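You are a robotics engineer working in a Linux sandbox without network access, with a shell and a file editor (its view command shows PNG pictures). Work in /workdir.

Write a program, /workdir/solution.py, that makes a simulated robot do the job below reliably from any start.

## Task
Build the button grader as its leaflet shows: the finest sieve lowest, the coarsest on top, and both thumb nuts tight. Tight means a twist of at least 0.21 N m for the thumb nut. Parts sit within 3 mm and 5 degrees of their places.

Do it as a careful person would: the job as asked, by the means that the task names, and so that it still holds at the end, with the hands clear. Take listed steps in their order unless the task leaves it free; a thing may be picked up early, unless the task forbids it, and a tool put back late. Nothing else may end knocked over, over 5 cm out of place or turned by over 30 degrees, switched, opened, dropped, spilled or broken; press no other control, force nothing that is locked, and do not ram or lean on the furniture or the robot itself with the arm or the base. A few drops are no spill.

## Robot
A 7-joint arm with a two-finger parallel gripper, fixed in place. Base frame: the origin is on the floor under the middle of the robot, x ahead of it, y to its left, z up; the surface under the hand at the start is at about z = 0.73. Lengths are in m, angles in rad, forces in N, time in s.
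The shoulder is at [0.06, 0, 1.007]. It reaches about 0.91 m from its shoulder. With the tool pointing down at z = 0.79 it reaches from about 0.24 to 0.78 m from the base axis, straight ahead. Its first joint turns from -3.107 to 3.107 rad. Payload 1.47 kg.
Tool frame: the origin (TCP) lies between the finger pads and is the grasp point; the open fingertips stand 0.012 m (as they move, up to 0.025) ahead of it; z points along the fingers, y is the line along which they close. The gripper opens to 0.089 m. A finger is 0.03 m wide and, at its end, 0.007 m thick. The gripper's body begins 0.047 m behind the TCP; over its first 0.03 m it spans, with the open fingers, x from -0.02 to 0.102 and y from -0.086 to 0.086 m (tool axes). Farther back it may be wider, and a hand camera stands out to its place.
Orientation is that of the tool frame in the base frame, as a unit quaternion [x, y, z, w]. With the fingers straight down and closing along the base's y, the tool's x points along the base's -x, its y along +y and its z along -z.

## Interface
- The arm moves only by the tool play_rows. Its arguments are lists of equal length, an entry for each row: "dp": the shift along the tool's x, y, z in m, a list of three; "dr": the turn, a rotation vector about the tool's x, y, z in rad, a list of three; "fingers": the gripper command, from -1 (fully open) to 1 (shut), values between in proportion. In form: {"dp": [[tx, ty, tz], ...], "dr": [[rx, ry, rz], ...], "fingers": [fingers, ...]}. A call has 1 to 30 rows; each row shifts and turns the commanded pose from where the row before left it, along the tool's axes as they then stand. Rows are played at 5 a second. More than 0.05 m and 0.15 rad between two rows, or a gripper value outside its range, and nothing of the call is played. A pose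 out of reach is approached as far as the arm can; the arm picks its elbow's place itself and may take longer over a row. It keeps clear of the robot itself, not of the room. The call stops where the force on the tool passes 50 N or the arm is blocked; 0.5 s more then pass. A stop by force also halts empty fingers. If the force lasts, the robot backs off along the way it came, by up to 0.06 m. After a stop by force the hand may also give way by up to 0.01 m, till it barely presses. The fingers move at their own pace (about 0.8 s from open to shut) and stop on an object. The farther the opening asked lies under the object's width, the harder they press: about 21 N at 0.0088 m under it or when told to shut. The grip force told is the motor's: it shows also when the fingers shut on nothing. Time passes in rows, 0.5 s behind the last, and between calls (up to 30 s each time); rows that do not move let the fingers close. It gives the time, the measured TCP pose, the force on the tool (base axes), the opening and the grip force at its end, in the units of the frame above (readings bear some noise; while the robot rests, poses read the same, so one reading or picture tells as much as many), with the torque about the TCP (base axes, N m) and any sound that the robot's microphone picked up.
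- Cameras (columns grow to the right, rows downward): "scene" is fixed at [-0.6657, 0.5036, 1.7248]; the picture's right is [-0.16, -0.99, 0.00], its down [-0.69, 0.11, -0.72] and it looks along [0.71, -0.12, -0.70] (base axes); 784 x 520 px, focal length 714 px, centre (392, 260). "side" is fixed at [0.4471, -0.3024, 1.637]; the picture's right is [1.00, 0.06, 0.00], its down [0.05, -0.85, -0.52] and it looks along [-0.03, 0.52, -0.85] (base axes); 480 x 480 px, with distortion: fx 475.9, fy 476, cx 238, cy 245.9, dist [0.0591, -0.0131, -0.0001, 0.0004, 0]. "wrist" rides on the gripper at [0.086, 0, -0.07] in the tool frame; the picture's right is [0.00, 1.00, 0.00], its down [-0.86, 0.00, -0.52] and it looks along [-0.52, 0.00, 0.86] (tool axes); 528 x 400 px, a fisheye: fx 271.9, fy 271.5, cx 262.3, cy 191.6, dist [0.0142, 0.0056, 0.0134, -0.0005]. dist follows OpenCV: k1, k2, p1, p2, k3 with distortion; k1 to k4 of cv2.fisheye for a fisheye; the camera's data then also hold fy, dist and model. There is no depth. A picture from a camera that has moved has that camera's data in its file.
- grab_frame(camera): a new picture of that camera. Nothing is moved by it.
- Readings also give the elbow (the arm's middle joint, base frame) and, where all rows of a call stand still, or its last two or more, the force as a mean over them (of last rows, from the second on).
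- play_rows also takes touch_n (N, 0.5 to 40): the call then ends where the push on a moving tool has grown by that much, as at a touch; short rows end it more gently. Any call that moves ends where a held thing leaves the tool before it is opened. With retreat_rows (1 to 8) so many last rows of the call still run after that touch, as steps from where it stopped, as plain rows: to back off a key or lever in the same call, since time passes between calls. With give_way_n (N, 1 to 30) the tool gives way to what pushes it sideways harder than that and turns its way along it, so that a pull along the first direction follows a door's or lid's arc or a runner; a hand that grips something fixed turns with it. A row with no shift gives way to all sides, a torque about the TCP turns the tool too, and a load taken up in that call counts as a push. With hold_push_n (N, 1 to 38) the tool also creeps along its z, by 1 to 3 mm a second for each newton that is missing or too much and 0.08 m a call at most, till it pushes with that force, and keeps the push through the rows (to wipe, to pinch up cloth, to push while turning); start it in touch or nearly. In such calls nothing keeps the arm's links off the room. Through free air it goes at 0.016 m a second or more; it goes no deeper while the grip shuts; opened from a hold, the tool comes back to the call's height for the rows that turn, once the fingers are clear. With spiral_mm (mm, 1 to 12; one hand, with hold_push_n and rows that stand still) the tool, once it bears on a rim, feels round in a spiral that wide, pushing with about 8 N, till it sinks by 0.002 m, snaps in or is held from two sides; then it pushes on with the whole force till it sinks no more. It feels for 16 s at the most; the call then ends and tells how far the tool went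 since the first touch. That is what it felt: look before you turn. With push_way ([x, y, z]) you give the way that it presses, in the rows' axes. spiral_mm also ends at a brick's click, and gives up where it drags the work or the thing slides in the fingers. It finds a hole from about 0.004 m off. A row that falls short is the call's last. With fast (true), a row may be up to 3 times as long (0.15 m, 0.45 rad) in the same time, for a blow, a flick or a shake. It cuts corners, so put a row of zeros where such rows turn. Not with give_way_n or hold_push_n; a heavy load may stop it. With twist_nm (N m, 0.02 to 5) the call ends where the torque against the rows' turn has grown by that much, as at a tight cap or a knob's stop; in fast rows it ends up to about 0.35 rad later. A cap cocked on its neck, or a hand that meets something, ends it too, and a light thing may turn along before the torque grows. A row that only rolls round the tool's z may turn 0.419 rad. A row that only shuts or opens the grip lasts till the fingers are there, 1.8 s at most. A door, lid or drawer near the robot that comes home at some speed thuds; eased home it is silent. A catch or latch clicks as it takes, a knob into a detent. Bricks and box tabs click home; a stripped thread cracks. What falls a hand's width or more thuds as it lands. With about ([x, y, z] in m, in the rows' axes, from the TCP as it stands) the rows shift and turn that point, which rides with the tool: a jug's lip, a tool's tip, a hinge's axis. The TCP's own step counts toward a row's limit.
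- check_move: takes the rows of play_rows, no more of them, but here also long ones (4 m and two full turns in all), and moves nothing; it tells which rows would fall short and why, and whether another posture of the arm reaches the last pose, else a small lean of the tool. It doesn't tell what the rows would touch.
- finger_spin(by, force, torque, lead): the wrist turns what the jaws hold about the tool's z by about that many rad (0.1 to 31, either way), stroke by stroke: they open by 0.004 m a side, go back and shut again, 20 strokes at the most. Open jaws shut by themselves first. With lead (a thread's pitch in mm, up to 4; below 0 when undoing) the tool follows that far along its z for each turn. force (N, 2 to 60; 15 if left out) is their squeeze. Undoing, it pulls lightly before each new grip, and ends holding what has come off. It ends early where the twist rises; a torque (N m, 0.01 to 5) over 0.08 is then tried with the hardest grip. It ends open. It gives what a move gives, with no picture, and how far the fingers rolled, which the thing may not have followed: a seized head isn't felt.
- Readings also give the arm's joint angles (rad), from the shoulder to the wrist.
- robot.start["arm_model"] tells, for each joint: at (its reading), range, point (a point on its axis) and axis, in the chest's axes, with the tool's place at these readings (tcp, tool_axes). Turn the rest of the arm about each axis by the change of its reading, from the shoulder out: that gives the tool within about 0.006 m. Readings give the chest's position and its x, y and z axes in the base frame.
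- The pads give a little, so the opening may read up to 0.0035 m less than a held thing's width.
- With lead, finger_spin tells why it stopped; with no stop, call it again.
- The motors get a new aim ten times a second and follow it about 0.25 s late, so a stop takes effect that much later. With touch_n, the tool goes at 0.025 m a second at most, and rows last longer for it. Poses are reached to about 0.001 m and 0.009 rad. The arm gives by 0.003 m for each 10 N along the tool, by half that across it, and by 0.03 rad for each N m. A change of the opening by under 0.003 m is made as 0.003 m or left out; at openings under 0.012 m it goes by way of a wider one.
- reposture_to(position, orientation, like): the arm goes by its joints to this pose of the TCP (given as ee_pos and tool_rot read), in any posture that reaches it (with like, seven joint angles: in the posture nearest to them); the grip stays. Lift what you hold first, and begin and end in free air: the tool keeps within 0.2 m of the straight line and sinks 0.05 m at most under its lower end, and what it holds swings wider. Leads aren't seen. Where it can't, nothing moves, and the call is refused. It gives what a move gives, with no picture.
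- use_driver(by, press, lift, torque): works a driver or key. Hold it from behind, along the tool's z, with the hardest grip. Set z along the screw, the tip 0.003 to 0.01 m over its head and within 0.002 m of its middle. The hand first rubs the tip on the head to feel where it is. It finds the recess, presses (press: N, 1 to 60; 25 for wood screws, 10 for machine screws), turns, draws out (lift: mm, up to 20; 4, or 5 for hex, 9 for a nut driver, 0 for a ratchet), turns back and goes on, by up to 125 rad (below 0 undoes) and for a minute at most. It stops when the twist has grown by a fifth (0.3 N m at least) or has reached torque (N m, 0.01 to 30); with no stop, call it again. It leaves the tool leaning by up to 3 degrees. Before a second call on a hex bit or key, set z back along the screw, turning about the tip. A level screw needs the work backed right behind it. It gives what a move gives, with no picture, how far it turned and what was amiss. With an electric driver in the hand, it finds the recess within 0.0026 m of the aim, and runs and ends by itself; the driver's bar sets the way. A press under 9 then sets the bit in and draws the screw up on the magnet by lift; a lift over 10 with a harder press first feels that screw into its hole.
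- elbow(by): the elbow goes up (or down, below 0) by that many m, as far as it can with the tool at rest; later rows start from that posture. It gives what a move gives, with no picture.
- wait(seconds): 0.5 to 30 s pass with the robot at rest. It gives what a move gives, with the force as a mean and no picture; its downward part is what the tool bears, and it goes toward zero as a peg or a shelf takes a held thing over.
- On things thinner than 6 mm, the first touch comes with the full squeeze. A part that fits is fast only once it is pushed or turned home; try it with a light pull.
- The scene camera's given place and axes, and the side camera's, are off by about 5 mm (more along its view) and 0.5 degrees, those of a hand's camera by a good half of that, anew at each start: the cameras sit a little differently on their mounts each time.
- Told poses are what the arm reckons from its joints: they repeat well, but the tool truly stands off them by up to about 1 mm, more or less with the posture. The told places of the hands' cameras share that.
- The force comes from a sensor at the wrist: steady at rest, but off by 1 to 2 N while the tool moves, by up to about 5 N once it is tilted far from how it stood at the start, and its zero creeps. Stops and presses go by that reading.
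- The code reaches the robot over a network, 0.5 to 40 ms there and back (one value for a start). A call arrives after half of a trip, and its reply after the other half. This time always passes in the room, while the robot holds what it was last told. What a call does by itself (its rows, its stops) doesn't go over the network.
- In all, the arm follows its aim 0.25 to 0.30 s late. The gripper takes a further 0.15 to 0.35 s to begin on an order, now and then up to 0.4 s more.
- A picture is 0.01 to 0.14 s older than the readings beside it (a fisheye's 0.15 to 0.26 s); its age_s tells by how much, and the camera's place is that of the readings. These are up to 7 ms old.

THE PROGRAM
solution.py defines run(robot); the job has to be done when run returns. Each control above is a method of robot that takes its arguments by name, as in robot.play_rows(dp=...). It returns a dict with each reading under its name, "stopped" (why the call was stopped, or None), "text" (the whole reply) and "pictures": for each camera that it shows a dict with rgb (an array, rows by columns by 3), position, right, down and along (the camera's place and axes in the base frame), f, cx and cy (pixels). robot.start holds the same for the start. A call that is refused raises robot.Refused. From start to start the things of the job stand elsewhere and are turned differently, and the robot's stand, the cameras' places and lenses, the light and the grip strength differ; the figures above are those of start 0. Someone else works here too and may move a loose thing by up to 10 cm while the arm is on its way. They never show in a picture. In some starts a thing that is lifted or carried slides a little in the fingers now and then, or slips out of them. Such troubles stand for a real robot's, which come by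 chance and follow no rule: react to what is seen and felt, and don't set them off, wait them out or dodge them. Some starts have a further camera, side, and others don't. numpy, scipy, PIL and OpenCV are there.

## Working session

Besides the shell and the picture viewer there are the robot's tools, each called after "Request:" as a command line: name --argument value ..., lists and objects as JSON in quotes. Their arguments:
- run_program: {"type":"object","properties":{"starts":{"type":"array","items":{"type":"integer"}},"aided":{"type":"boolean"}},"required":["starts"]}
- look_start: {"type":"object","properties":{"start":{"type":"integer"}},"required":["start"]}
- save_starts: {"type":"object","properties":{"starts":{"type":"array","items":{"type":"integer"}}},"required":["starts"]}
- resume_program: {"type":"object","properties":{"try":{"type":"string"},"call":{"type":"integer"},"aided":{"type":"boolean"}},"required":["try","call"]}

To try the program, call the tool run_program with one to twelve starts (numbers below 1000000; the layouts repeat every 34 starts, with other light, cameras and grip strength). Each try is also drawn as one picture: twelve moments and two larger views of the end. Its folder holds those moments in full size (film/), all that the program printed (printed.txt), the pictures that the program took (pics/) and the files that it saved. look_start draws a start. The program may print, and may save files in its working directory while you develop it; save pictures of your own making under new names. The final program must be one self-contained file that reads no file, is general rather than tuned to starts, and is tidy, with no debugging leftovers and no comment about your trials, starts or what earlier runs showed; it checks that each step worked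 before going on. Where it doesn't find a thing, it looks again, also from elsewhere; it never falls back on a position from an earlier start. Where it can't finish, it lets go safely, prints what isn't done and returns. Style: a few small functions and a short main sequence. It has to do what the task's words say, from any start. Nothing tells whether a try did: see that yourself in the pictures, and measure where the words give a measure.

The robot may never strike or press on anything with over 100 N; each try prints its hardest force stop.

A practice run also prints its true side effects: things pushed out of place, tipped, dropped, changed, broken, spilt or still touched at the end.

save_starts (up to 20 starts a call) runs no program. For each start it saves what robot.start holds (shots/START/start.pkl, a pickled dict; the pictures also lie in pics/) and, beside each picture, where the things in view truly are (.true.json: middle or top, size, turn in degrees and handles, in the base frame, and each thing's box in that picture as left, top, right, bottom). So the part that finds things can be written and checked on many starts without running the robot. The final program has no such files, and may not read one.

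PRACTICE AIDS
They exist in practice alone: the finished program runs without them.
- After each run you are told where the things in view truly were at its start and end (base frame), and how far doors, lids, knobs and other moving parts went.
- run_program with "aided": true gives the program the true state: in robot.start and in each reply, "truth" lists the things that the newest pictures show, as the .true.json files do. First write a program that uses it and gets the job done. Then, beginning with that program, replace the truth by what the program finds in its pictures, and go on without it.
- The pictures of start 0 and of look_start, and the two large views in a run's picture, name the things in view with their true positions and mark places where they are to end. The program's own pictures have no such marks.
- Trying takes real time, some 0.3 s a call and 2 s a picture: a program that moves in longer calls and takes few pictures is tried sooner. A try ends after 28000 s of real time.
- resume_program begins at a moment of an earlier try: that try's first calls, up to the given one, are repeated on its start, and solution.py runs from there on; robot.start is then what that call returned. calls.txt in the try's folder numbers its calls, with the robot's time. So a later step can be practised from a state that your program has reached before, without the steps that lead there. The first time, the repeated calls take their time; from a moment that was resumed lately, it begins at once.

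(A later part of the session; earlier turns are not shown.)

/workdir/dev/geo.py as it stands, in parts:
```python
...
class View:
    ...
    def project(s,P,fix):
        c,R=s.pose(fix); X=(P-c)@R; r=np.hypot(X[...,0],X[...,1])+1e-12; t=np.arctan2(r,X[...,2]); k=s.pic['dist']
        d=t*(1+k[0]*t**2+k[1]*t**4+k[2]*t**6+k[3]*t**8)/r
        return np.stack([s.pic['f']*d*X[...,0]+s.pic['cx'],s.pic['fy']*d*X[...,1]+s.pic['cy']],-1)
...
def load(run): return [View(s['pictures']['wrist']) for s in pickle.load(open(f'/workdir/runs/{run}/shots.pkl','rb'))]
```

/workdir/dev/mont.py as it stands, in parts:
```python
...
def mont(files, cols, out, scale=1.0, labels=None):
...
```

```bash
cd /workdir; ls; ls dev runs; cat dev/lib1.py; cat dev/geo.py; cat dev/g2.py; cat dev/mont.py; cat dev/stats.py
```

```text
dev
pics
runs
shots
solution.py
start0
dev:
a.png
aided1.py
all.txt
b.png
c.png
fix0.npy
g1.py
g1b.py
g2.py
g3.py
geo.py
lib0.py
lib1.py
mont.py
sc0.png
sc12.png
sc18.png
sc24.png
sc30.png
sc6.png
stats.py

runs:
003_start0
004_start0
006_start0
007_start0
008_start0
009_start0
010_start10
010_start13
010_start22
010_start23
010_start24
010_start26
import numpy as np, cv2, time, pickle
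from scipy.spatial.transform import Rotation as Rot
np.set_printoptions(suppress=True,linewidth=200)
Z=np.array([0,0,1.]); d2r=np.radians
def turn(v): return Rot.from_rotvec(v).as_matrix()
def tool(yaw, lean=0.0): return turn(Z*yaw)@np.diag([-1.,1,-1])@turn([0,-lean,0])
def wrap(a): return (a+np.pi)%(2*np.pi)-np.pi
def azim(p): return np.arctan2(p[1],p[0]-0.06)
def split(R):
    ax=np.cross(-Z,R[:,2]); s=np.linalg.norm(ax); t=ax/max(s,1e-9)*np.arctan2(s,-R[2,2]); U=turn(-t)@R
    return np.arctan2(-U[1,0],-U[0,0]),t
def tip(w): return np.interp(w,[0,.0085,.018,.031,.044,.067,.0887],[.024,.0247,.025,.0245,.0234,.0192,.012])
KNOWN={'stopped','text','time_s','ee_pos','tool_rot','ft_force','moment','width','grasp_force','joint angles','elbow','chest position','chest axes','truth','pictures',"joints allow a turn about the tool's z of"}
class Arm:
    def __init__(s,robot):
        s.r=robot; s.last=robot.start; s.f=-1.0 if s.last['grasp_force']<3 and s.last['width']>0.08 else 1.0 if s.last['grasp_force']>3 else 1-s.last['width']/0.0444; s.sync(); s.shots=[]
    def meas(s): return np.array(s.last['ee_pos'],float),Rot.from_quat(s.last['tool_rot']).as_matrix()
    def sync(s): s.p,s.R=s.meas()
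    def log(s,tag):
        m,M=s.meas()
        print(tag,m.round(4),'err',np.round((m-s.p)*1000,1),np.round(np.degrees(Rot.from_matrix(s.R.T@M).as_rotvec()),1),'F',s.last['ft_force'],'M',s.last['moment'],'w',s.last['width'],s.last['grasp_force'],'t',s.last['time_s'],s.last['stopped'] or '',{k:v for k,v in s.last.items() if k not in KNOWN and not k.startswith('stopped')} or '')
    def play(s,poses,tag='go',**k):
        for i in range(0,len(poses),30):
            dp=[];dr=[]
            for p,R in poses[i:i+30]:
                dp.append((s.R.T@(p-s.p)).tolist()); dr.append(Rot.from_matrix(s.R.T@R).as_rotvec().tolist()); s.p,s.R=p,R
            s.last=s.r.play_rows(dp=dp,dr=dr,fingers=[s.f]*len(dp),**k)
            if s.last['stopped']: break
        s.log(tag)
        if s.last['stopped'] or 'hold_push_n' in k or 'give_way_n' in k: s.sync()
        return s.last
    def go(s,p,R=None,step=0.04,still=0,tag='go',**k):
        if R is None: R=s.R
        p=np.array(p,float)
        y0,t0=split(s.R); y1,t1=split(R)
        r0=wrap(y0-azim(s.p)+np.pi+s.last['joint angles'][6])-s.last['joint angles'][6]
        r1=wrap(y1-azim(p)+np.pi)
        dy=r1-r0+azim(p)-azim(s.p)
        if abs(wrap(y1-y0))<0.05: dy=wrap(y1-y0)
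        n=int(max(1,np.ceil(np.linalg.norm(p-s.p)/step),np.ceil((abs(dy)+np.linalg.norm(t1-t0))/0.14)))
        poses=[(s.p+(p-s.p)*u,turn(t0+(t1-t0)*u)@tool(y0+dy*u)) for u in np.arange(1,n+1)/n]
        return s.play(poses+poses[-1:]*still,tag,**k)
    def trim(s,n=2):
        for _ in range(n):
            p,R=s.p,s.R; s.sync(); s.go(p,R,still=1,tag='trim')
    def grip(s,w):
        s.f=float(np.clip(1-w/0.0444,-1,1)); return s.play([(s.p,s.R)]*3,'grip')
    def shot(s,cam='wrist',tag=''):
        g=s.r.grab_frame(camera=cam); g['tag']=tag; g['state']={k:v for k,v in s.last.items() if k not in('pictures','truth')}; s.shots.append(g); s.save(); return g
    def save(s): pickle.dump(s.shots,open('shots.pkl','wb'))
    def true(s,name,cam='scene'):
        g=s.r.grab_frame(camera=cam); t=[x for x in g['truth'] if x['name']==name]
        print('TRUE',name,[(x['centre'],x['yaw'],x['tilt']) for x in t]); return t
import numpy as np, cv2, pickle
from scipy.spatial.transform import Rotation as Rot
from scipy.optimize import least_squares
np.set_printoptions(suppress=True,linewidth=200,precision=3)
class View:
    def __init__(s,pic):
        s.pic=pic; s.rgb=pic['rgb'].astype(np.float32)
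        s.axes=Rot.from_matrix(np.column_stack([pic['right'],pic['down'],pic['along']])).as_matrix(); s.origin=np.array(pic['position'])
    def pose(s,fix): return s.origin+s.axes@fix[:3], s.axes@Rot.from_rotvec(fix[3:6]).as_matrix()
    def project(s,P,fix):
        c,R=s.pose(fix); X=(P-c)@R; r=np.hypot(X[...,0],X[...,1])+1e-12; t=np.arctan2(r,X[...,2]); k=s.pic['dist']
        d=t*(1+k[0]*t**2+k[1]*t**4+k[2]*t**6+k[3]*t**8)/r
        return np.stack([s.pic['f']*d*X[...,0]+s.pic['cx'],s.pic['fy']*d*X[...,1]+s.pic['cy']],-1)
    def ray(s,uv,fix):
        c,R=s.pose(fix); uv=np.array(uv,float); x=(uv[...,0]-s.pic['cx'])/s.pic['f']; y=(uv[...,1]-s.pic['cy'])/s.pic['fy']; d=np.hypot(x,y)+1e-12; t=d.copy(); k=s.pic['dist']
        for _ in range(10): t=d/(1+k[0]*t**2+k[1]*t**4+k[2]*t**6+k[3]*t**8)
        return c,np.stack([np.sin(t)*x/d,np.sin(t)*y/d,np.cos(t)],-1)@R.T
def sample(img,uv): return cv2.remap(img,uv[...,0].astype(np.float32),uv[...,1].astype(np.float32),cv2.INTER_CUBIC,borderMode=cv2.BORDER_REPLICATE)
def find(v,uv,n,L):
    s=np.arange(-L-1,L+1.01,0.25)
    p=sample(v.rgb,uv[:,None]+n[:,None]*s[None,:,None])
    g=np.linalg.norm(p[:,4:]-p[:,:-4],axis=2); s=s[2:-2]
    pk=(g[:,1:-1]>=g[:,:-2])&(g[:,1:-1]>g[:,2:])
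    i=np.argmax(pk*g[:,1:-1]*np.exp(-0.5*(s[1:-1]/L)**2),1)+1; k=np.arange(len(i))
    a,b,c=g[k,i-1],g[k,i],g[k,i+1]
    return s[i]+0.25*0.5*(a-c)/np.minimum(a-2*b+c,-1e-6), b*pk[k,i-1]
def grippermask(uv,w=0.0887):
    u,v=uv[:,0],uv[:,1]
    return (u>3)&(u<524)&(v>3)&(v<360)&~((v>232)&(((u>90)&(u<175))|((u>348)&(u<435))))&~((v>300)&((u<175)|(u>348)))&(np.hypot(u-262,v-192)<300)
def circle(c,r,z,n=72):
    a=np.arange(n)*2*np.pi/n; return np.stack([c[0]+r*np.cos(a),c[1]+r*np.sin(a),np.full(n,z)],1),np.stack([-np.sin(a),np.cos(a),0*a],1)
def line(a,b,n=20):
    a=np.array(a,float);b=np.array(b,float); t=np.linspace(.06,.94,n)[:,None]; return a+(b-a)*t,np.tile((b-a)/np.linalg.norm(b-a),(n,1))
def load(run): return [View(s['pictures']['wrist']) for s in pickle.load(open(f'/workdir/runs/{run}/shots.pkl','rb'))]
from geo import *
from mont import mont
V=load('003_start0')+load('004_start0'); fix=np.load('fix0.npy')
def ortho(v,c,ea,eb,ha,hb,res=0.0002,grid=10):
    a=np.arange(-ha,ha,res); b=np.arange(hb,-hb,-res)
    P=np.array(c)+a[None,:,None]*np.array(ea)+b[:,None,None]*np.array(eb)
    im=np.clip(sample(v.rgb,v.project(P,fix))*1.3,0,255).astype(np.uint8)[:,:,::-1].copy()
    for k in range(-20,21):
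        x=int(round((k*grid/1000+ha)/res)); y=int(round((hb-k*grid/1000)/res))
        for kk in range(-20,21):
            cv2.circle(im,(x,int(round((hb-kk*grid/1000)/res))),1,(0,0,255) if k and kk else (255,255,0),-1)
    return im
X,Y,Z=np.eye(3)
ex=np.array([1,-1,0])/2**.5; ey=np.array([1,1,0])/2**.5
if __name__=='__main__':
  ims=[ortho(V[9],[.112,.385,.767],X,Y,.06,.06),ortho(V[6],[.709,.206,.767],X,Y,.06,.06),ortho(V[14],[.3889,.3889,.757],ex,ey,.06,.06),
  ortho(V[10],[.025,.532,.767],X,Y,.06,.06),ortho(V[10],[.025,.532,.749],X,Y,.06,.06),ortho(V[17],np.array([.3889,.3889,.91])+ex*.075,ex,Z,.06,.06)]
  mont(ims,3,'a.png')
import cv2, numpy as np, sys
def mont(files, cols, out, scale=1.0, labels=None):
    ims=[cv2.imread(f) if isinstance(f,str) else f for f in files]
    h=max(i.shape[0] for i in ims if i is not None); w=max(i.shape[1] for i in ims if i is not None)
    rows=(len(ims)+cols-1)//cols
    M=np.zeros((rows*h,cols*w,3),np.uint8)
    for k,i in enumerate(ims):
        if i is None: continue
        M[k//cols*h:k//cols*h+i.shape[0],k%cols*w:k%cols*w+i.shape[1]]=i
        if labels: cv2.putText(M,str(labels[k]),(k%cols*w+5,k//cols*h+20),0,0.7,(0,0,255),2)
    if scale!=1: M=cv2.resize(M,None,fx=scale,fy=scale,interpolation=cv2.INTER_AREA if scale<1 else cv2.INTER_CUBIC)
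    cv2.imwrite(out,M)
import json,pickle,glob,numpy as np
def truth(i):
    T={}
    for f in glob.glob(f'/workdir/shots/{i}/pics/*.true.json'):
        for x in json.load(open(f))['things']: T[(x['name'],tuple(x['centre']))]=x
    return [T[k] for k in sorted(T)]
if __name__=='__main__':
  for i in range(34):
    s=pickle.load(open(f'/workdir/shots/{i}/start.pkl','rb'))
    T=truth(i)
    bar=[x for x in T if x['name']=='clamp bar'][0]
    a=np.radians(bar['yaw']); ex=np.array([np.cos(a),np.sin(a)]); ey=np.array([-ex[1],ex[0]])
    o=np.array(bar['centre'][:2])+0.155*ey
    out=f"{i:2d} base {o.round(3)} {bar['yaw']:.0f} {'S' if 'side' in s['pictures'] else '-'} "
    for x in T:
        if x['name'] in('grader board','clamp bar'): continue
        d=np.array(x['centre'][:2])-o
        out+=f"{x['name'][:3]}({d@ex*1000:.0f},{d@ey*1000:.0f}"+(f",z{x['centre'][2]*1000:.0f}" if x['name'][:3] in('cat','thu','spa') else '')+(f",T{x['tilt']}" if x['tilt'] else '')+(f",y{x['yaw']-bar['yaw']:.0f}" if x['name'][:3] in('but','gra') else '')+") "
    print(out, 'maxr',round(max(np.hypot(*x['centre'][:2]) for x in T if x['name'][:3]!='but'),3))
```

```bash
cd /workdir; cat dev/aided1.py; cat solution.py | tail -70; ls runs/010_start22; cat runs/010_start22/calls.txt | head -50
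```

```text
import numpy as np, cv2, time, pickle
from scipy.spatial.transform import Rotation as Rot
np.set_printoptions(suppress=True,linewidth=200)
Z=np.array([0,0,1.]); d2r=np.radians
def turn(v): return Rot.from_rotvec(v).as_matrix()
def tool(yaw, lean=0.0): return turn(Z*yaw)@np.diag([-1.,1,-1])@turn([0,-lean,0])
def wrap(a): return (a+np.pi)%(2*np.pi)-np.pi
def azim(p): return np.arctan2(p[1],p[0]-0.06)
def split(R):
    ax=np.cross(-Z,R[:,2]); s=np.linalg.norm(ax); t=ax/max(s,1e-9)*np.arctan2(s,-R[2,2]); U=turn(-t)@R
    return np.arctan2(-U[1,0],-U[0,0]),t
def tip(w): return np.interp(w,[0,.0085,.018,.031,.044,.067,.0887],[.024,.0247,.025,.0245,.0234,.0192,.012])
KNOWN={'stopped','text','time_s','ee_pos','tool_rot','ft_force','moment','width','grasp_force','joint angles','elbow','chest position','chest axes','truth','pictures',"joints allow a turn about the tool's z of"}
class Arm:
    def __init__(s,robot):
        s.r=robot; s.last=robot.start; s.f=-1.0 if s.last['grasp_force']<3 and s.last['width']>0.08 else 1.0 if s.last['grasp_force']>3 else 1-s.last['width']/0.0444; s.sync(); s.shots=[]
    def meas(s): return np.array(s.last['ee_pos'],float),Rot.from_quat(s.last['tool_rot']).as_matrix()
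    def sync(s): s.p,s.R=s.meas()
    def log(s,tag):
        m,M=s.meas()
        print(tag,m.round(4),'err',np.round((m-s.p)*1000,1),np.round(np.degrees(Rot.from_matrix(s.R.T@M).as_rotvec()),1),'F',s.last['ft_force'],'M',s.last['moment'],'w',s.last['width'],s.last['grasp_force'],'t',s.last['time_s'],s.last['stopped'] or '',{k:v for k,v in s.last.items() if k not in KNOWN and not k.startswith('stopped')} or '')
    def play(s,poses,tag='go',**k):
        for i in range(0,len(poses),30):
            dp=[];dr=[]
            for p,R in poses[i:i+30]:
                dp.append((s.R.T@(p-s.p)).tolist()); dr.append(Rot.from_matrix(s.R.T@R).as_rotvec().tolist()); s.p,s.R=p,R
            s.last=s.r.play_rows(dp=dp,dr=dr,fingers=[s.f]*len(dp),**k)
            if s.last['stopped']: break
        s.log(tag)
        if s.last['stopped'] or 'hold_push_n' in k or 'give_way_n' in k: s.sync()
        return s.last
    def go(s,p,R=None,step=0.04,still=0,tag='go',**k):
        if R is None: R=s.R
        p=np.array(p,float)
        y0,t0=split(s.R); y1,t1=split(R)
        r0=wrap(y0-azim(s.p)+np.pi+s.last['joint angles'][6])-s.last['joint angles'][6]
        r1=wrap(y1-azim(p)+np.pi)
        dy=r1-r0+azim(p)-azim(s.p)
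        if abs(wrap(y1-y0))<0.05: dy=wrap(y1-y0)
        n=int(max(1,np.ceil(np.linalg.norm(p-s.p)/step),np.ceil((abs(dy)+np.linalg.norm(t1-t0))/0.14)))
        poses=[(s.p+(p-s.p)*u,turn(t0+(t1-t0)*u)@tool(y0+dy*u)) for u in np.arange(1,n+1)/n]
        return s.play(poses+poses[-1:]*still,tag,**k)
    def trim(s,n=2):
        for _ in range(n):
            p,R=s.p,s.R; s.sync(); s.go(p,R,still=1,tag='trim')
    def grip(s,w):
        s.f=float(np.clip(1-w/0.0444,-1,1)); return s.play([(s.p,s.R)]*3,'grip')
    def shot(s,cam='wrist',tag=''):
        g=s.r.grab_frame(camera=cam); g['tag']=tag; g['state']={k:v for k,v in s.last.items() if k not in('pictures','truth')}; s.shots.append(g); s.save(); return g
    def save(s): pickle.dump(s.shots,open('shots.pkl','wb'))
    def true(s,name,cam='scene'):
        g=s.r.grab_frame(camera=cam); t=[x for x in g['truth'] if x['name']==name]
        print('TRUE',name,[(x['centre'],x['yaw'],x['tilt']) for x in t]); return t
def run(robot):
    A=Arm(robot); T={x['name']:x for x in robot.start['truth']}
    B=np.array([0.3889,0.3889,0]); a=d2r(-45); ex=np.array([np.cos(a),np.sin(a),0]); ey=np.cross(Z,ex)
    H=1.01
    A.grip(0.025); A.go([0.4,0.25,1.02],tool(a))
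    def up(): A.go(A.p*[1,1,0]+Z*H)
    for k,name in enumerate(['catch pan','blue sieve','green sieve','yellow sieve','orange sieve','red sieve']):
        c=np.array(T[name]['centre'])*[1,1,0]; g=c-ey*0.0478
        R=tool(a) if c@ex<0.05 else tool(a+np.pi)
        up(); A.go(g+Z*H,R); A.go(g+Z*0.83,still=1); A.shot(tag='pre')
        A.go(g+Z*(0.767-0.016+0.025),touch_n=5,step=0.01); A.grip(0); A.shot(tag='held0')
        A.go(g+Z*0.83,still=2); A.shot(tag='held'); A.true(name,'wrist')
        up(); q=B-ey*0.0478; A.go(q+Z*H)
        zs=0.753+0.022*k+0.028+0.009
        A.go(q+Z*(zs+0.02),still=2); A.shot(tag='over'); A.true(name,'wrist')
        A.go(q+Z*(zs-0.005),touch_n=4,step=0.003,tag='seat'); print('expected',zs)
        if A.p[2]>zs+0.003:
            A.go(A.p,still=2,hold_push_n=5,spiral_mm=3,tag='spiral')
        A.grip(0.025); A.go(A.p+Z*0.04,still=1); A.shot(tag='after'); A.true(name,'wrist')
    for n in range(3):
        up(); A.grip(0.05); c=np.array(A.true('sieve cover')[0]['centre'])*[1,1,0]
        A.go(c+Z*1.0,tool(a)); A.go(c+Z*0.83,still=1); A.shot(tag='pre'); A.go(c+Z*(0.753+0.0245),touch_n=5,step=0.01); A.grip(0)
        A.go(c+Z*0.83,still=2); A.shot(tag='held'); up(); A.go(B+Z*H,tool(a-np.pi/2))
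        if A.last['width']>0.02: break
    A.go(B+Z*0.945,still=2); A.shot(tag='over')
    A.go(B+Z*0.915,touch_n=4,step=0.003,tag='seat'); A.grip(0.05); A.go(A.p+Z*0.08,still=1); A.shot(tag='after'); A.true('sieve cover','wrist')
    c=B-ey*0.155
    A.go(c+Z*1.0,tool(a)); A.go(c+Z*0.83,still=1); A.shot(tag='pre'); A.go(c+Z*(0.753+0.0248),touch_n=5,step=0.01); A.grip(0)
    A.go(c+Z*0.83,still=2); A.shot(tag='held'); A.go(c+Z*0.995); A.go(B+Z*0.995); A.go(B+Z*0.985,still=2); A.shot(tag='over'); A.true('clamp bar','wrist')
    A.go(B+Z*0.93,touch_n=4,step=0.003,tag='seat'); A.shot(tag='seat'); A.true('clamp bar','wrist')
    if A.p[2]>0.96:
        A.go(A.p,still=2,hold_push_n=5,spiral_mm=3,tag='spiral'); A.go(A.p*[1,1,0]+Z*0.93,touch_n=6,step=0.003,tag='seat');A.true('clamp bar','wrist')
    A.grip(0.05); up(); A.shot(tag='after'); A.true('clamp bar','wrist')
    for name,zg in [('spacer collar',0.0245+0.003),('thumb nut',0.0245+0.005)]:
      for x,sg in zip([x for x in robot.start['truth'] if x['name']==name][:2],(1,-1)):
        c=np.array(x['centre'])*[1,1,0]; z0=x['foot_top_z'][0]; s=B+ex*sg*0.074
        up(); A.grip(0.045); R=tool(a-np.pi/2)
        A.go(c+Z*H,R); A.go(c+Z*0.81,still=1); A.shot(tag='pre'); A.go(c+Z*(z0+zg),touch_n=5,step=0.01); A.grip(0)
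        A.go(c+Z*0.83,still=2); A.shot(tag='held'); up(); A.go(s+Z*H); A.go(s+Z*(0.953+zg+0.008),still=2); A.shot(tag='over'); A.true(name,'wrist')
        A.go(s+Z*(0.92+zg),touch_n=4,step=0.003,tag='seat'); print('foot at',A.p[2]-zg); A.shot(tag='seat')
        if name=='spacer collar':
            if A.p[2]-zg>0.945:
                A.go(A.p,still=2,hold_push_n=5,spiral_mm=3,tag='spiral'); A.go(A.p*[1,1,0]+Z*0.94,touch_n=4,step=0.003,tag='seat')
            A.grip(0.045)
        else:
            for n in range(3):
                A.last=robot.finger_spin(by=20,force=15,torque=0.3,lead=1.25); A.log('spin'); A.sync(); A.true(name,'wrist')
            A.f=0
        up(); A.shot(tag='after'); A.true(name,'wrist')
def turn(v): return Rot.from_rotvec(v).as_matrix()
def tool(yaw, lean=0.0): return turn(Z*yaw)@np.diag([-1.,1,-1])@turn([0,-lean,0])
def wrap(a): return (a+np.pi)%(2*np.pi)-np.pi
def azim(p): return np.arctan2(p[1],p[0]-0.06)
def split(R):
    ax=np.cross(-Z,R[:,2]); s=np.linalg.norm(ax); t=ax/max(s,1e-9)*np.arctan2(s,-R[2,2]); U=turn(-t)@R
    return np.arctan2(-U[1,0],-U[0,0]),t
def tip(w): return np.interp(w,[0,.0085,.018,.031,.044,.067,.0887],[.024,.0247,.025,.0245,.0234,.0192,.012])
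KNOWN={'stopped','text','time_s','ee_pos','tool_rot','ft_force','moment','width','grasp_force','joint angles','elbow','chest position','chest axes','truth','pictures',"joints allow a turn about the tool's z of"}
class Arm:
    def __init__(s,robot):
        s.r=robot; s.last=robot.start; s.f=-1.0 if s.last['grasp_force']<3 and s.last['width']>0.08 else 1.0 if s.last['grasp_force']>3 else 1-s.last['width']/0.0444; s.sync(); s.shots=[]
    def meas(s): return np.array(s.last['ee_pos'],float),Rot.from_quat(s.last['tool_rot']).as_matrix()
    def sync(s): s.p,s.R=s.meas()
    def log(s,tag):
        m,M=s.meas()
        print(tag,m.round(4),'err',np.round((m-s.p)*1000,1),np.round(np.degrees(Rot.from_matrix(s.R.T@M).as_rotvec()),1),'F',s.last['ft_force'],'M',s.last['moment'],'w',s.last['width'],s.last['grasp_force'],'t',s.last['time_s'],s.last['stopped'] or '',{k:v for k,v in s.last.items() if k not in KNOWN and not k.startswith('stopped')} or '')
    def play(s,poses,tag='go',**k):
        for i in range(0,len(poses),30):
            dp=[];dr=[]
            for p,R in poses[i:i+30]:
                dp.append((s.R.T@(p-s.p)).tolist()); dr.append(Rot.from_matrix(s.R.T@R).as_rotvec().tolist()); s.p,s.R=p,R
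            s.last=s.r.play_rows(dp=dp,dr=dr,fingers=[s.f]*len(dp),**k)
            if s.last['stopped']: break
        s.log(tag)
        if s.last['stopped'] or 'hold_push_n' in k or 'give_way_n' in k: s.sync()
        return s.last
    def go(s,p,R=None,step=0.04,still=0,tag='go',**k):
        if R is None: R=s.R
        p=np.array(p,float)
        y0,t0=split(s.R); y1,t1=split(R)
        r0=wrap(y0-azim(s.p)+np.pi+s.last['joint angles'][6])-s.last['joint angles'][6]
        r1=wrap(y1-azim(p)+np.pi)
        dy=r1-r0+azim(p)-azim(s.p)
        if abs(wrap(y1-y0))<0.05: dy=wrap(y1-y0)
        n=int(max(1,np.ceil(np.linalg.norm(p-s.p)/step),np.ceil((abs(dy)+np.linalg.norm(t1-t0))/0.14)))
        poses=[(s.p+(p-s.p)*u,turn(t0+(t1-t0)*u)@tool(y0+dy*u)) for u in np.arange(1,n+1)/n]
        return s.play(poses+poses[-1:]*still,tag,**k)
    def trim(s,n=2):
        for _ in range(n):
            p,R=s.p,s.R; s.sync(); s.go(p,R,still=1,tag='trim')
    def grip(s,w):
        s.f=float(np.clip(1-w/0.0444,-1,1)); return s.play([(s.p,s.R)]*3,'grip')
    def shot(s,cam='wrist',tag=''):
        g=s.r.grab_frame(camera=cam); g['tag']=tag; g['state']={k:v for k,v in s.last.items() if k not in('pictures','truth')}; s.shots.append(g); s.save(); return g
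    def save(s): pickle.dump(s.shots,open('shots.pkl','wb'))
    def true(s,name,cam='scene'):
        g=s.r.grab_frame(camera=cam); t=[x for x in g['truth'] if x['name']==name]
        print('TRUE',name,[(x['centre'],x['yaw'],x['tilt']) for x in t]); return t
def run(robot):
    A=Arm(robot); A.log=lambda t:None
    T=robot.start['truth']+robot.grab_frame(camera='scene')['truth']; T=list({(x['name'],tuple(x['centre'])):x for x in T}.values())
    bar=[x for x in T if x['name']=='clamp bar'][0]; a=d2r(bar['yaw']); ex=np.array([np.cos(a),np.sin(a),0]); ey=np.cross(Z,ex)
    B=np.array(bar['centre'])*[1,1,0]+0.155*ey
    def cam(c,yaw,lean=0,tag=''):
        R=tool(yaw,lean); A.go(c-R@np.array([0.086,0,-0.07]),R,still=2); A.shot(tag=tag)
    A.go(A.p*[1,1,0]+Z*1.08)
    c=A.p*[1,1,0]; c=c/np.linalg.norm(c)*0.5
    cam(c+Z*1.2,azim(c)+np.pi,d2r(-25),'first')
    for rel,lean in [(100,-10),(50,0),(0,-20),(-50,0),(-100,-10)]:
        R=tool(azim(B)+np.pi+d2r(rel),d2r(lean)); cam(B+Z*0.83-R@np.array([-0.517,0,0.856])*0.3,azim(B)+np.pi+d2r(rel),d2r(lean),'cal')
    for x in (-0.25,0,0.3):
        cam(B+ex*x+ey*0.0+Z*1.13,a-np.pi/2,d2r(-20),'over')
    A.shot('scene','hand'); A.shot('side','hand')
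    for x in T:
        if x['name'] in('thumb nut','spacer collar','catch pan'):
            c=np.array(x['centre']); yaw=azim(c)+np.pi; u=np.array([np.cos(yaw),np.sin(yaw),0]); v=np.cross(Z,u); h=0.19 if x['name']=='catch pan' else 0.15
            A.go(A.p*[1,1,0]+Z*max(A.p[2],0.86))
            if A.p[2]>1: A.go((c+u*0.09)*[1,1,0]+Z*1.0,tool(yaw))
            cam(c+Z*h+u*0.01+v*0.03,yaw,0,x['name']); cam(c+Z*h-u*0.06-v*0.03,yaw,0,x['name'])
calls.txt
film
film.png
pics
printed.txt
shots.pkl
solution.py
1 0.0 s grab_frame
2 0.8 s play_rows
3 6.2 s play_rows
4 6.2 s grab_frame
5 10.9 s play_rows
6 11.0 s grab_frame
7 13.5 s play_rows
8 13.6 s grab_frame
9 16.3 s play_rows
10 16.4 s grab_frame
11 19.1 s play_rows
12 19.1 s grab_frame
13 21.7 s play_rows
14 21.7 s grab_frame
15 25.7 s play_rows
16 25.7 s grab_frame
17 28.1 s play_rows
18 28.1 s grab_frame
19 30.7 s play_rows
20 30.7 s grab_frame
21 30.7 s grab_frame
22 30.8 s grab_frame
23 31.6 s play_rows
24 33.3 s play_rows
25 35.1 s play_rows
26 35.1 s grab_frame
27 36.7 s play_rows
28 36.7 s grab_frame
29 37.5 s play_rows
30 40.3 s play_rows
31 40.3 s grab_frame
32 41.9 s play_rows
33 41.9 s grab_frame
34 42.7 s play_rows
35 44.6 s play_rows
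36 44.6 s grab_frame
37 46.4 s play_rows
38 46.4 s grab_frame
39 47.2 s play_rows
40 49.0 s play_rows
41 49.0 s grab_frame
42 50.5 s play_rows
43 50.6 s grab_frame
44 51.5 s play_rows
45 53.5 s play_rows
46 53.5 s grab_frame
47 55.1 s play_rows
48 55.1 s grab_frame
```

```bash
cd /workdir/dev; cat > v1.py <<'E'
import pickle,sys,cv2
from mont import mont
S=pickle.load(open(f'../runs/{sys.argv[1]}/shots.pkl','rb'))
idx=eval(sys.argv[2]) if len(sys.argv)>2 else range(len(S))
ims=[];L=[]
for i in idx:
    s=S[i]
    for k,p in s['pictures'].items(): ims.append(p['rgb'][:,:,::-1].copy()); L.append(f"{i} {s.get('tag','')}")
mont(ims,int(sys.argv[3]) if len(sys.argv)>3 else 3,'a.png',1.0,L)
E
python v1.py 010_start22 "range(9)"; cp a.png b.png; python v1.py 010_start22 "range(11,21)" 4
```

```text
(no output)
```

View /workdir/dev/b.png

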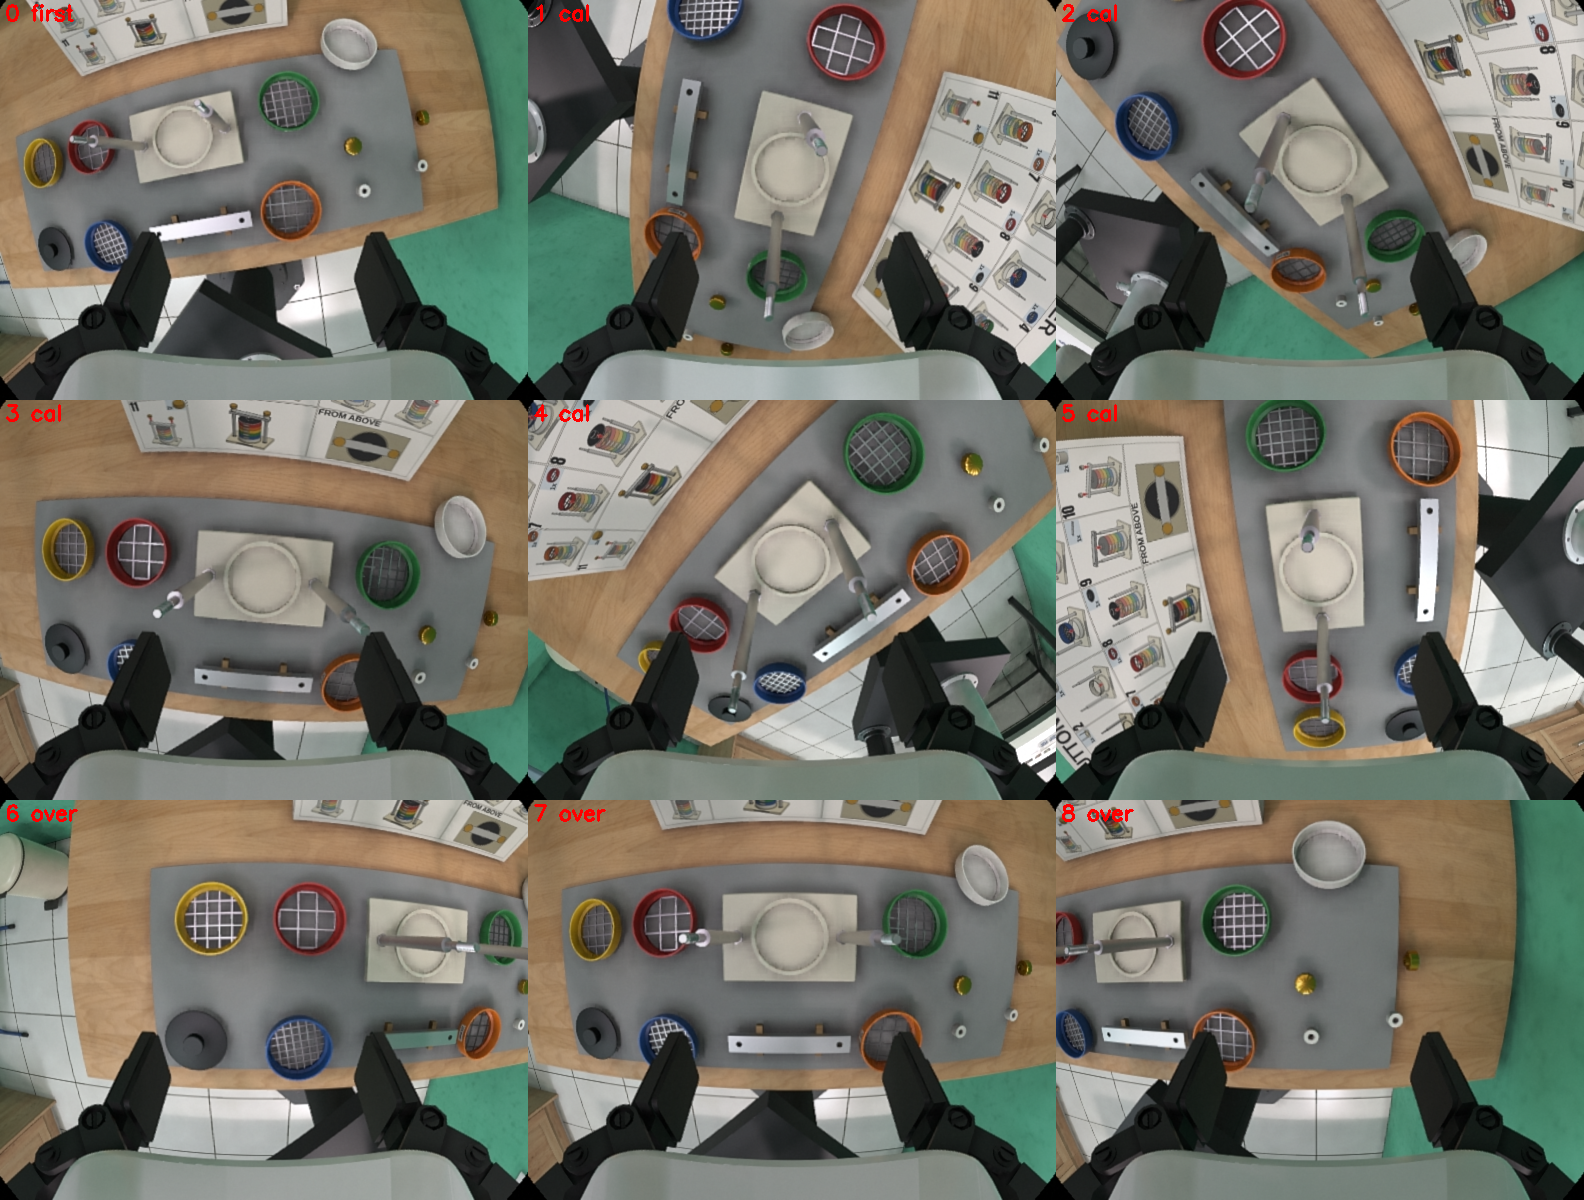

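View /workdir/dev/a.png

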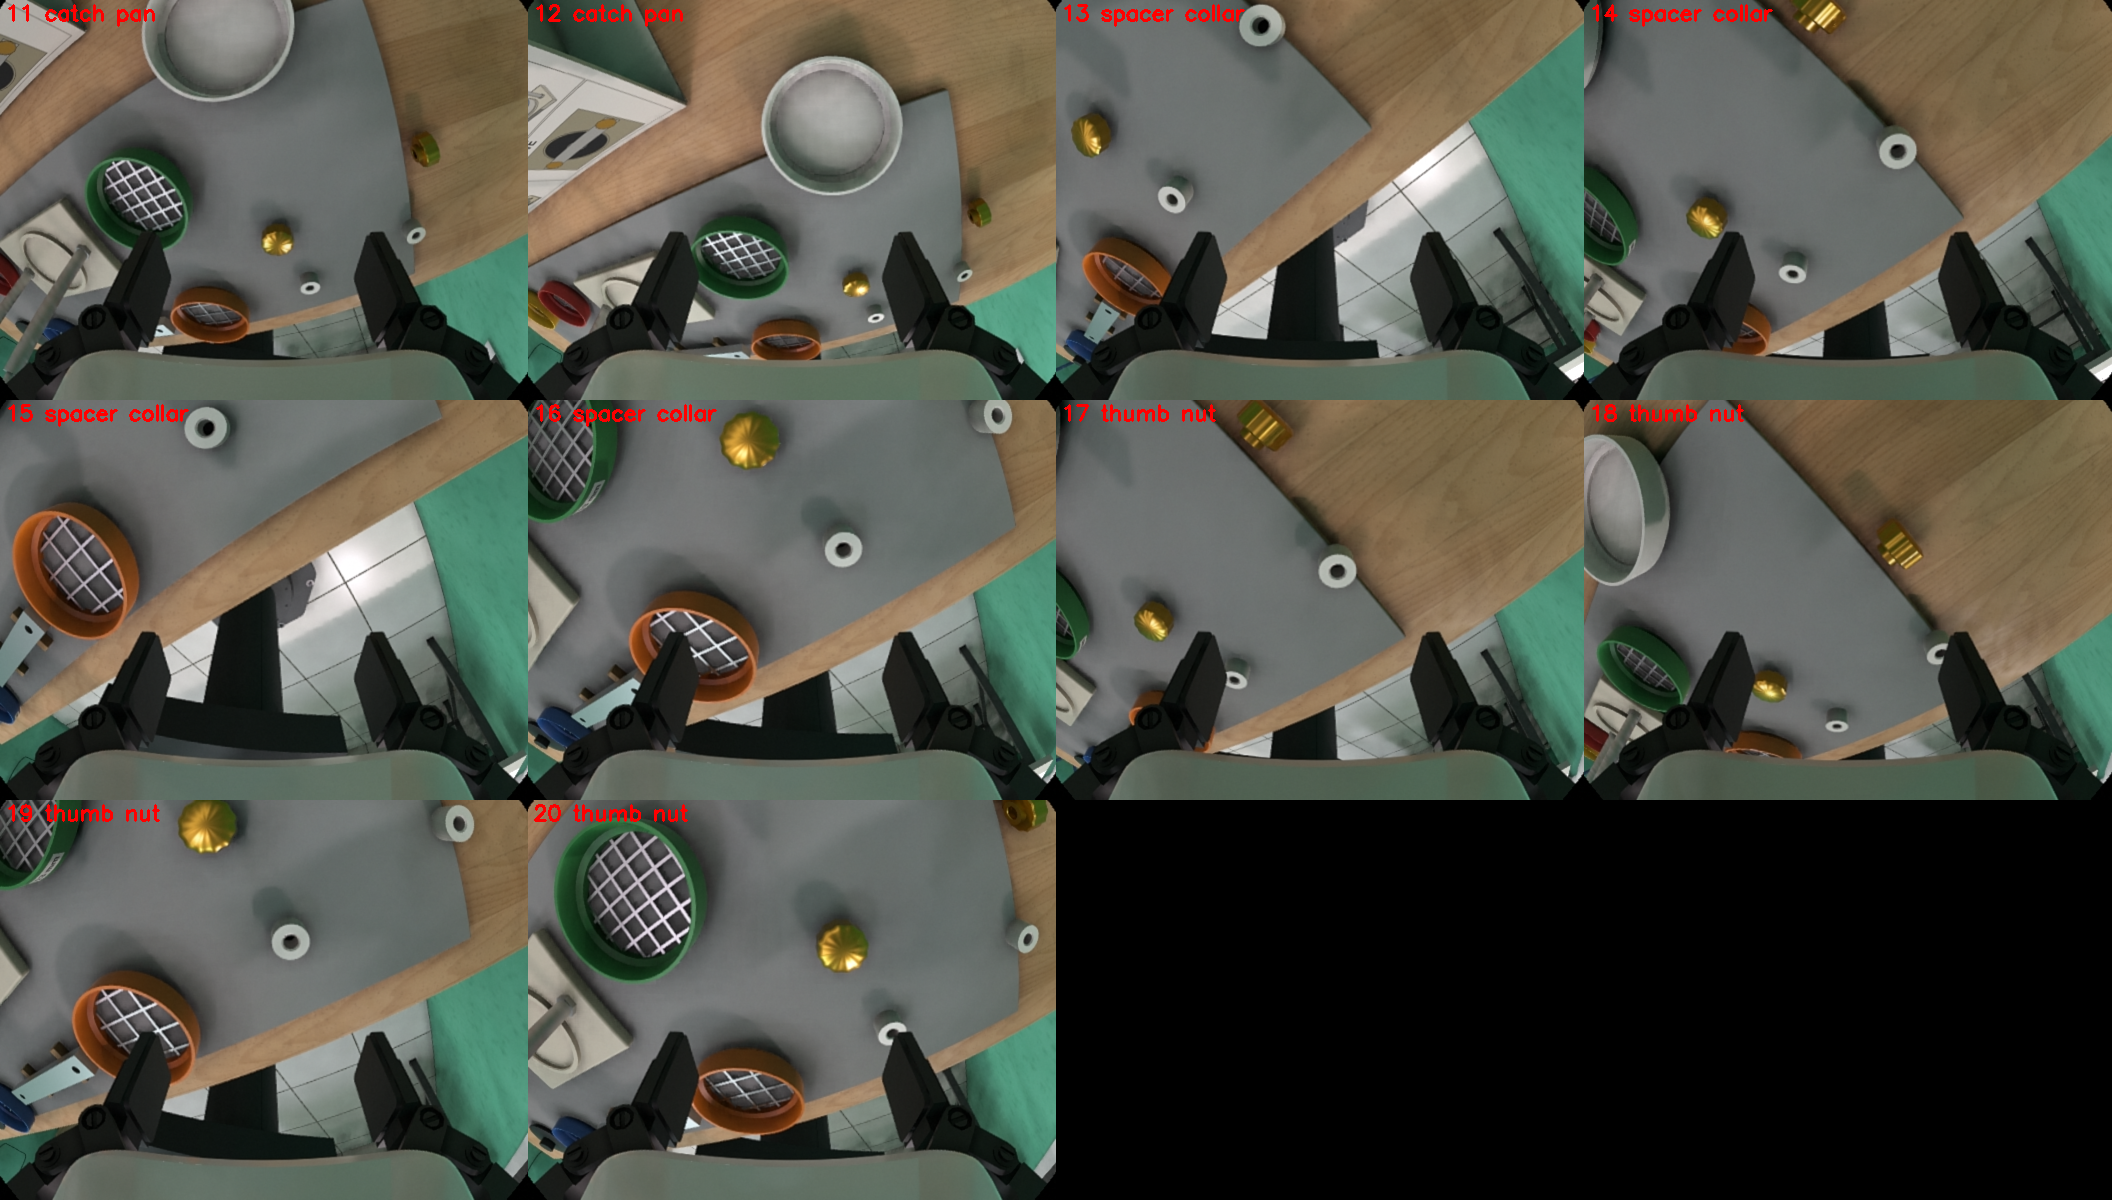

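```bash
cd /workdir/dev; cat > v2.py <<'E'
from geo import *
from mont import mont
import sys
ims=[];L=[]
for st in (22,26,23,24):
    S=pickle.load(open(f'../runs/010_start{st}/shots.pkl','rb'))
    for i,s in enumerate(S):
        if s['tag']!='thumb nut': continue
        v=View(s['pictures']['wrist'])
        for x in s['truth']:
            if x['name']=='thumb nut' and x['tilt']>5:
                uv=v.project(np.array(x['centre']),np.zeros(6))
                if 0<uv[0]<528 and 0<uv[1]<400:
                    print(st,i,x)
                    im=cv2.getRectSubPix(s['pictures']['wrist']['rgb'],(100,100),tuple(map(float,uv)))
                    ims.append(cv2.resize(np.clip(im[:,:,::-1]*1.4,0,255).astype(np.uint8),None,fx=4,fy=4,interpolation=cv2.INTER_CUBIC)); L.append(f"{st} {i} T{x['tilt']}")
mont(ims,4,'a.png',1,L)
E
python v2.py
```

```text
22 17 {'name': 'thumb nut', 'centre': [0.676, 0.057, 0.744], 'size': [0.03, 0.03, 0.02], 'yaw': -132.0, 'tilt': 90, 'foot_top_z': [0.726, 0.763]}
22 18 {'name': 'thumb nut', 'centre': [0.676, 0.057, 0.744], 'size': [0.03, 0.03, 0.02], 'yaw': -132.0, 'tilt': 90, 'foot_top_z': [0.726, 0.763]}
22 20 {'name': 'thumb nut', 'centre': [0.676, 0.057, 0.744], 'size': [0.03, 0.03, 0.02], 'yaw': -132.0, 'tilt': 90, 'foot_top_z': [0.726, 0.763]}
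26 19 {'name': 'thumb nut', 'centre': [0.735, -0.13, 0.74], 'size': [0.03, 0.03, 0.02], 'yaw': 60.0, 'tilt': 180, 'foot_top_z': [0.73, 0.75]}
26 20 {'name': 'thumb nut', 'centre': [0.735, -0.13, 0.74], 'size': [0.03, 0.03, 0.02], 'yaw': 60.0, 'tilt': 180, 'foot_top_z': [0.73, 0.75]}
23 17 {'name': 'thumb nut', 'centre': [0.628, 0.089, 0.743], 'size': [0.03, 0.03, 0.02], 'yaw': -70.0, 'tilt': 37, 'foot_top_z': [0.723, 0.763]}
23 18 {'name': 'thumb nut', 'centre': [0.628, 0.089, 0.743], 'size': [0.03, 0.03, 0.02], 'yaw': -70.0, 'tilt': 37, 'foot_top_z': [0.723, 0.763]}
23 19 {'name': 'thumb nut', 'centre': [0.628, 0.089, 0.743], 'size': [0.03, 0.03, 0.02], 'yaw': -70.0, 'tilt': 37, 'foot_top_z': [0.723, 0.763]}
23 19 {'name': 'thumb nut', 'centre': [0.707, 0.312, 0.742], 'size': [0.03, 0.03, 0.02], 'yaw': 124.0, 'tilt': 14, 'foot_top_z': [0.728, 0.756]}
23 20 {'name': 'thumb nut', 'centre': [0.628, 0.089, 0.743], 'size': [0.03, 0.03, 0.02], 'yaw': -70.0, 'tilt': 37, 'foot_top_z': [0.723, 0.763]}
23 20 {'name': 'thumb nut', 'centre': [0.707, 0.312, 0.742], 'size': [0.03, 0.03, 0.02], 'yaw': 124.0, 'tilt': 14, 'foot_top_z': [0.728, 0.756]}
24 17 {'name': 'thumb nut', 'centre': [0.739, -0.014, 0.741], 'size': [0.03, 0.03, 0.02], 'yaw': 148.0, 'tilt': 13, 'foot_top_z': [0.728, 0.755]}
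24 18 {'name': 'thumb nut', 'centre': [0.739, -0.014, 0.741], 'size': [0.03, 0.03, 0.02], 'yaw': 148.0, 'tilt': 13, 'foot_top_z': [0.728, 0.755]}
24 19 {'name': 'thumb nut', 'centre': [0.739, -0.014, 0.741], 'size': [0.03, 0.03, 0.02], 'yaw': 148.0, 'tilt': 13, 'foot_top_z': [0.728, 0.755]}
24 20 {'name': 'thumb nut', 'centre': [0.739, -0.014, 0.741], 'size': [0.03, 0.03, 0.02], 'yaw': 148.0, 'tilt': 13, 'foot_top_z': [0.728, 0.755]}
```

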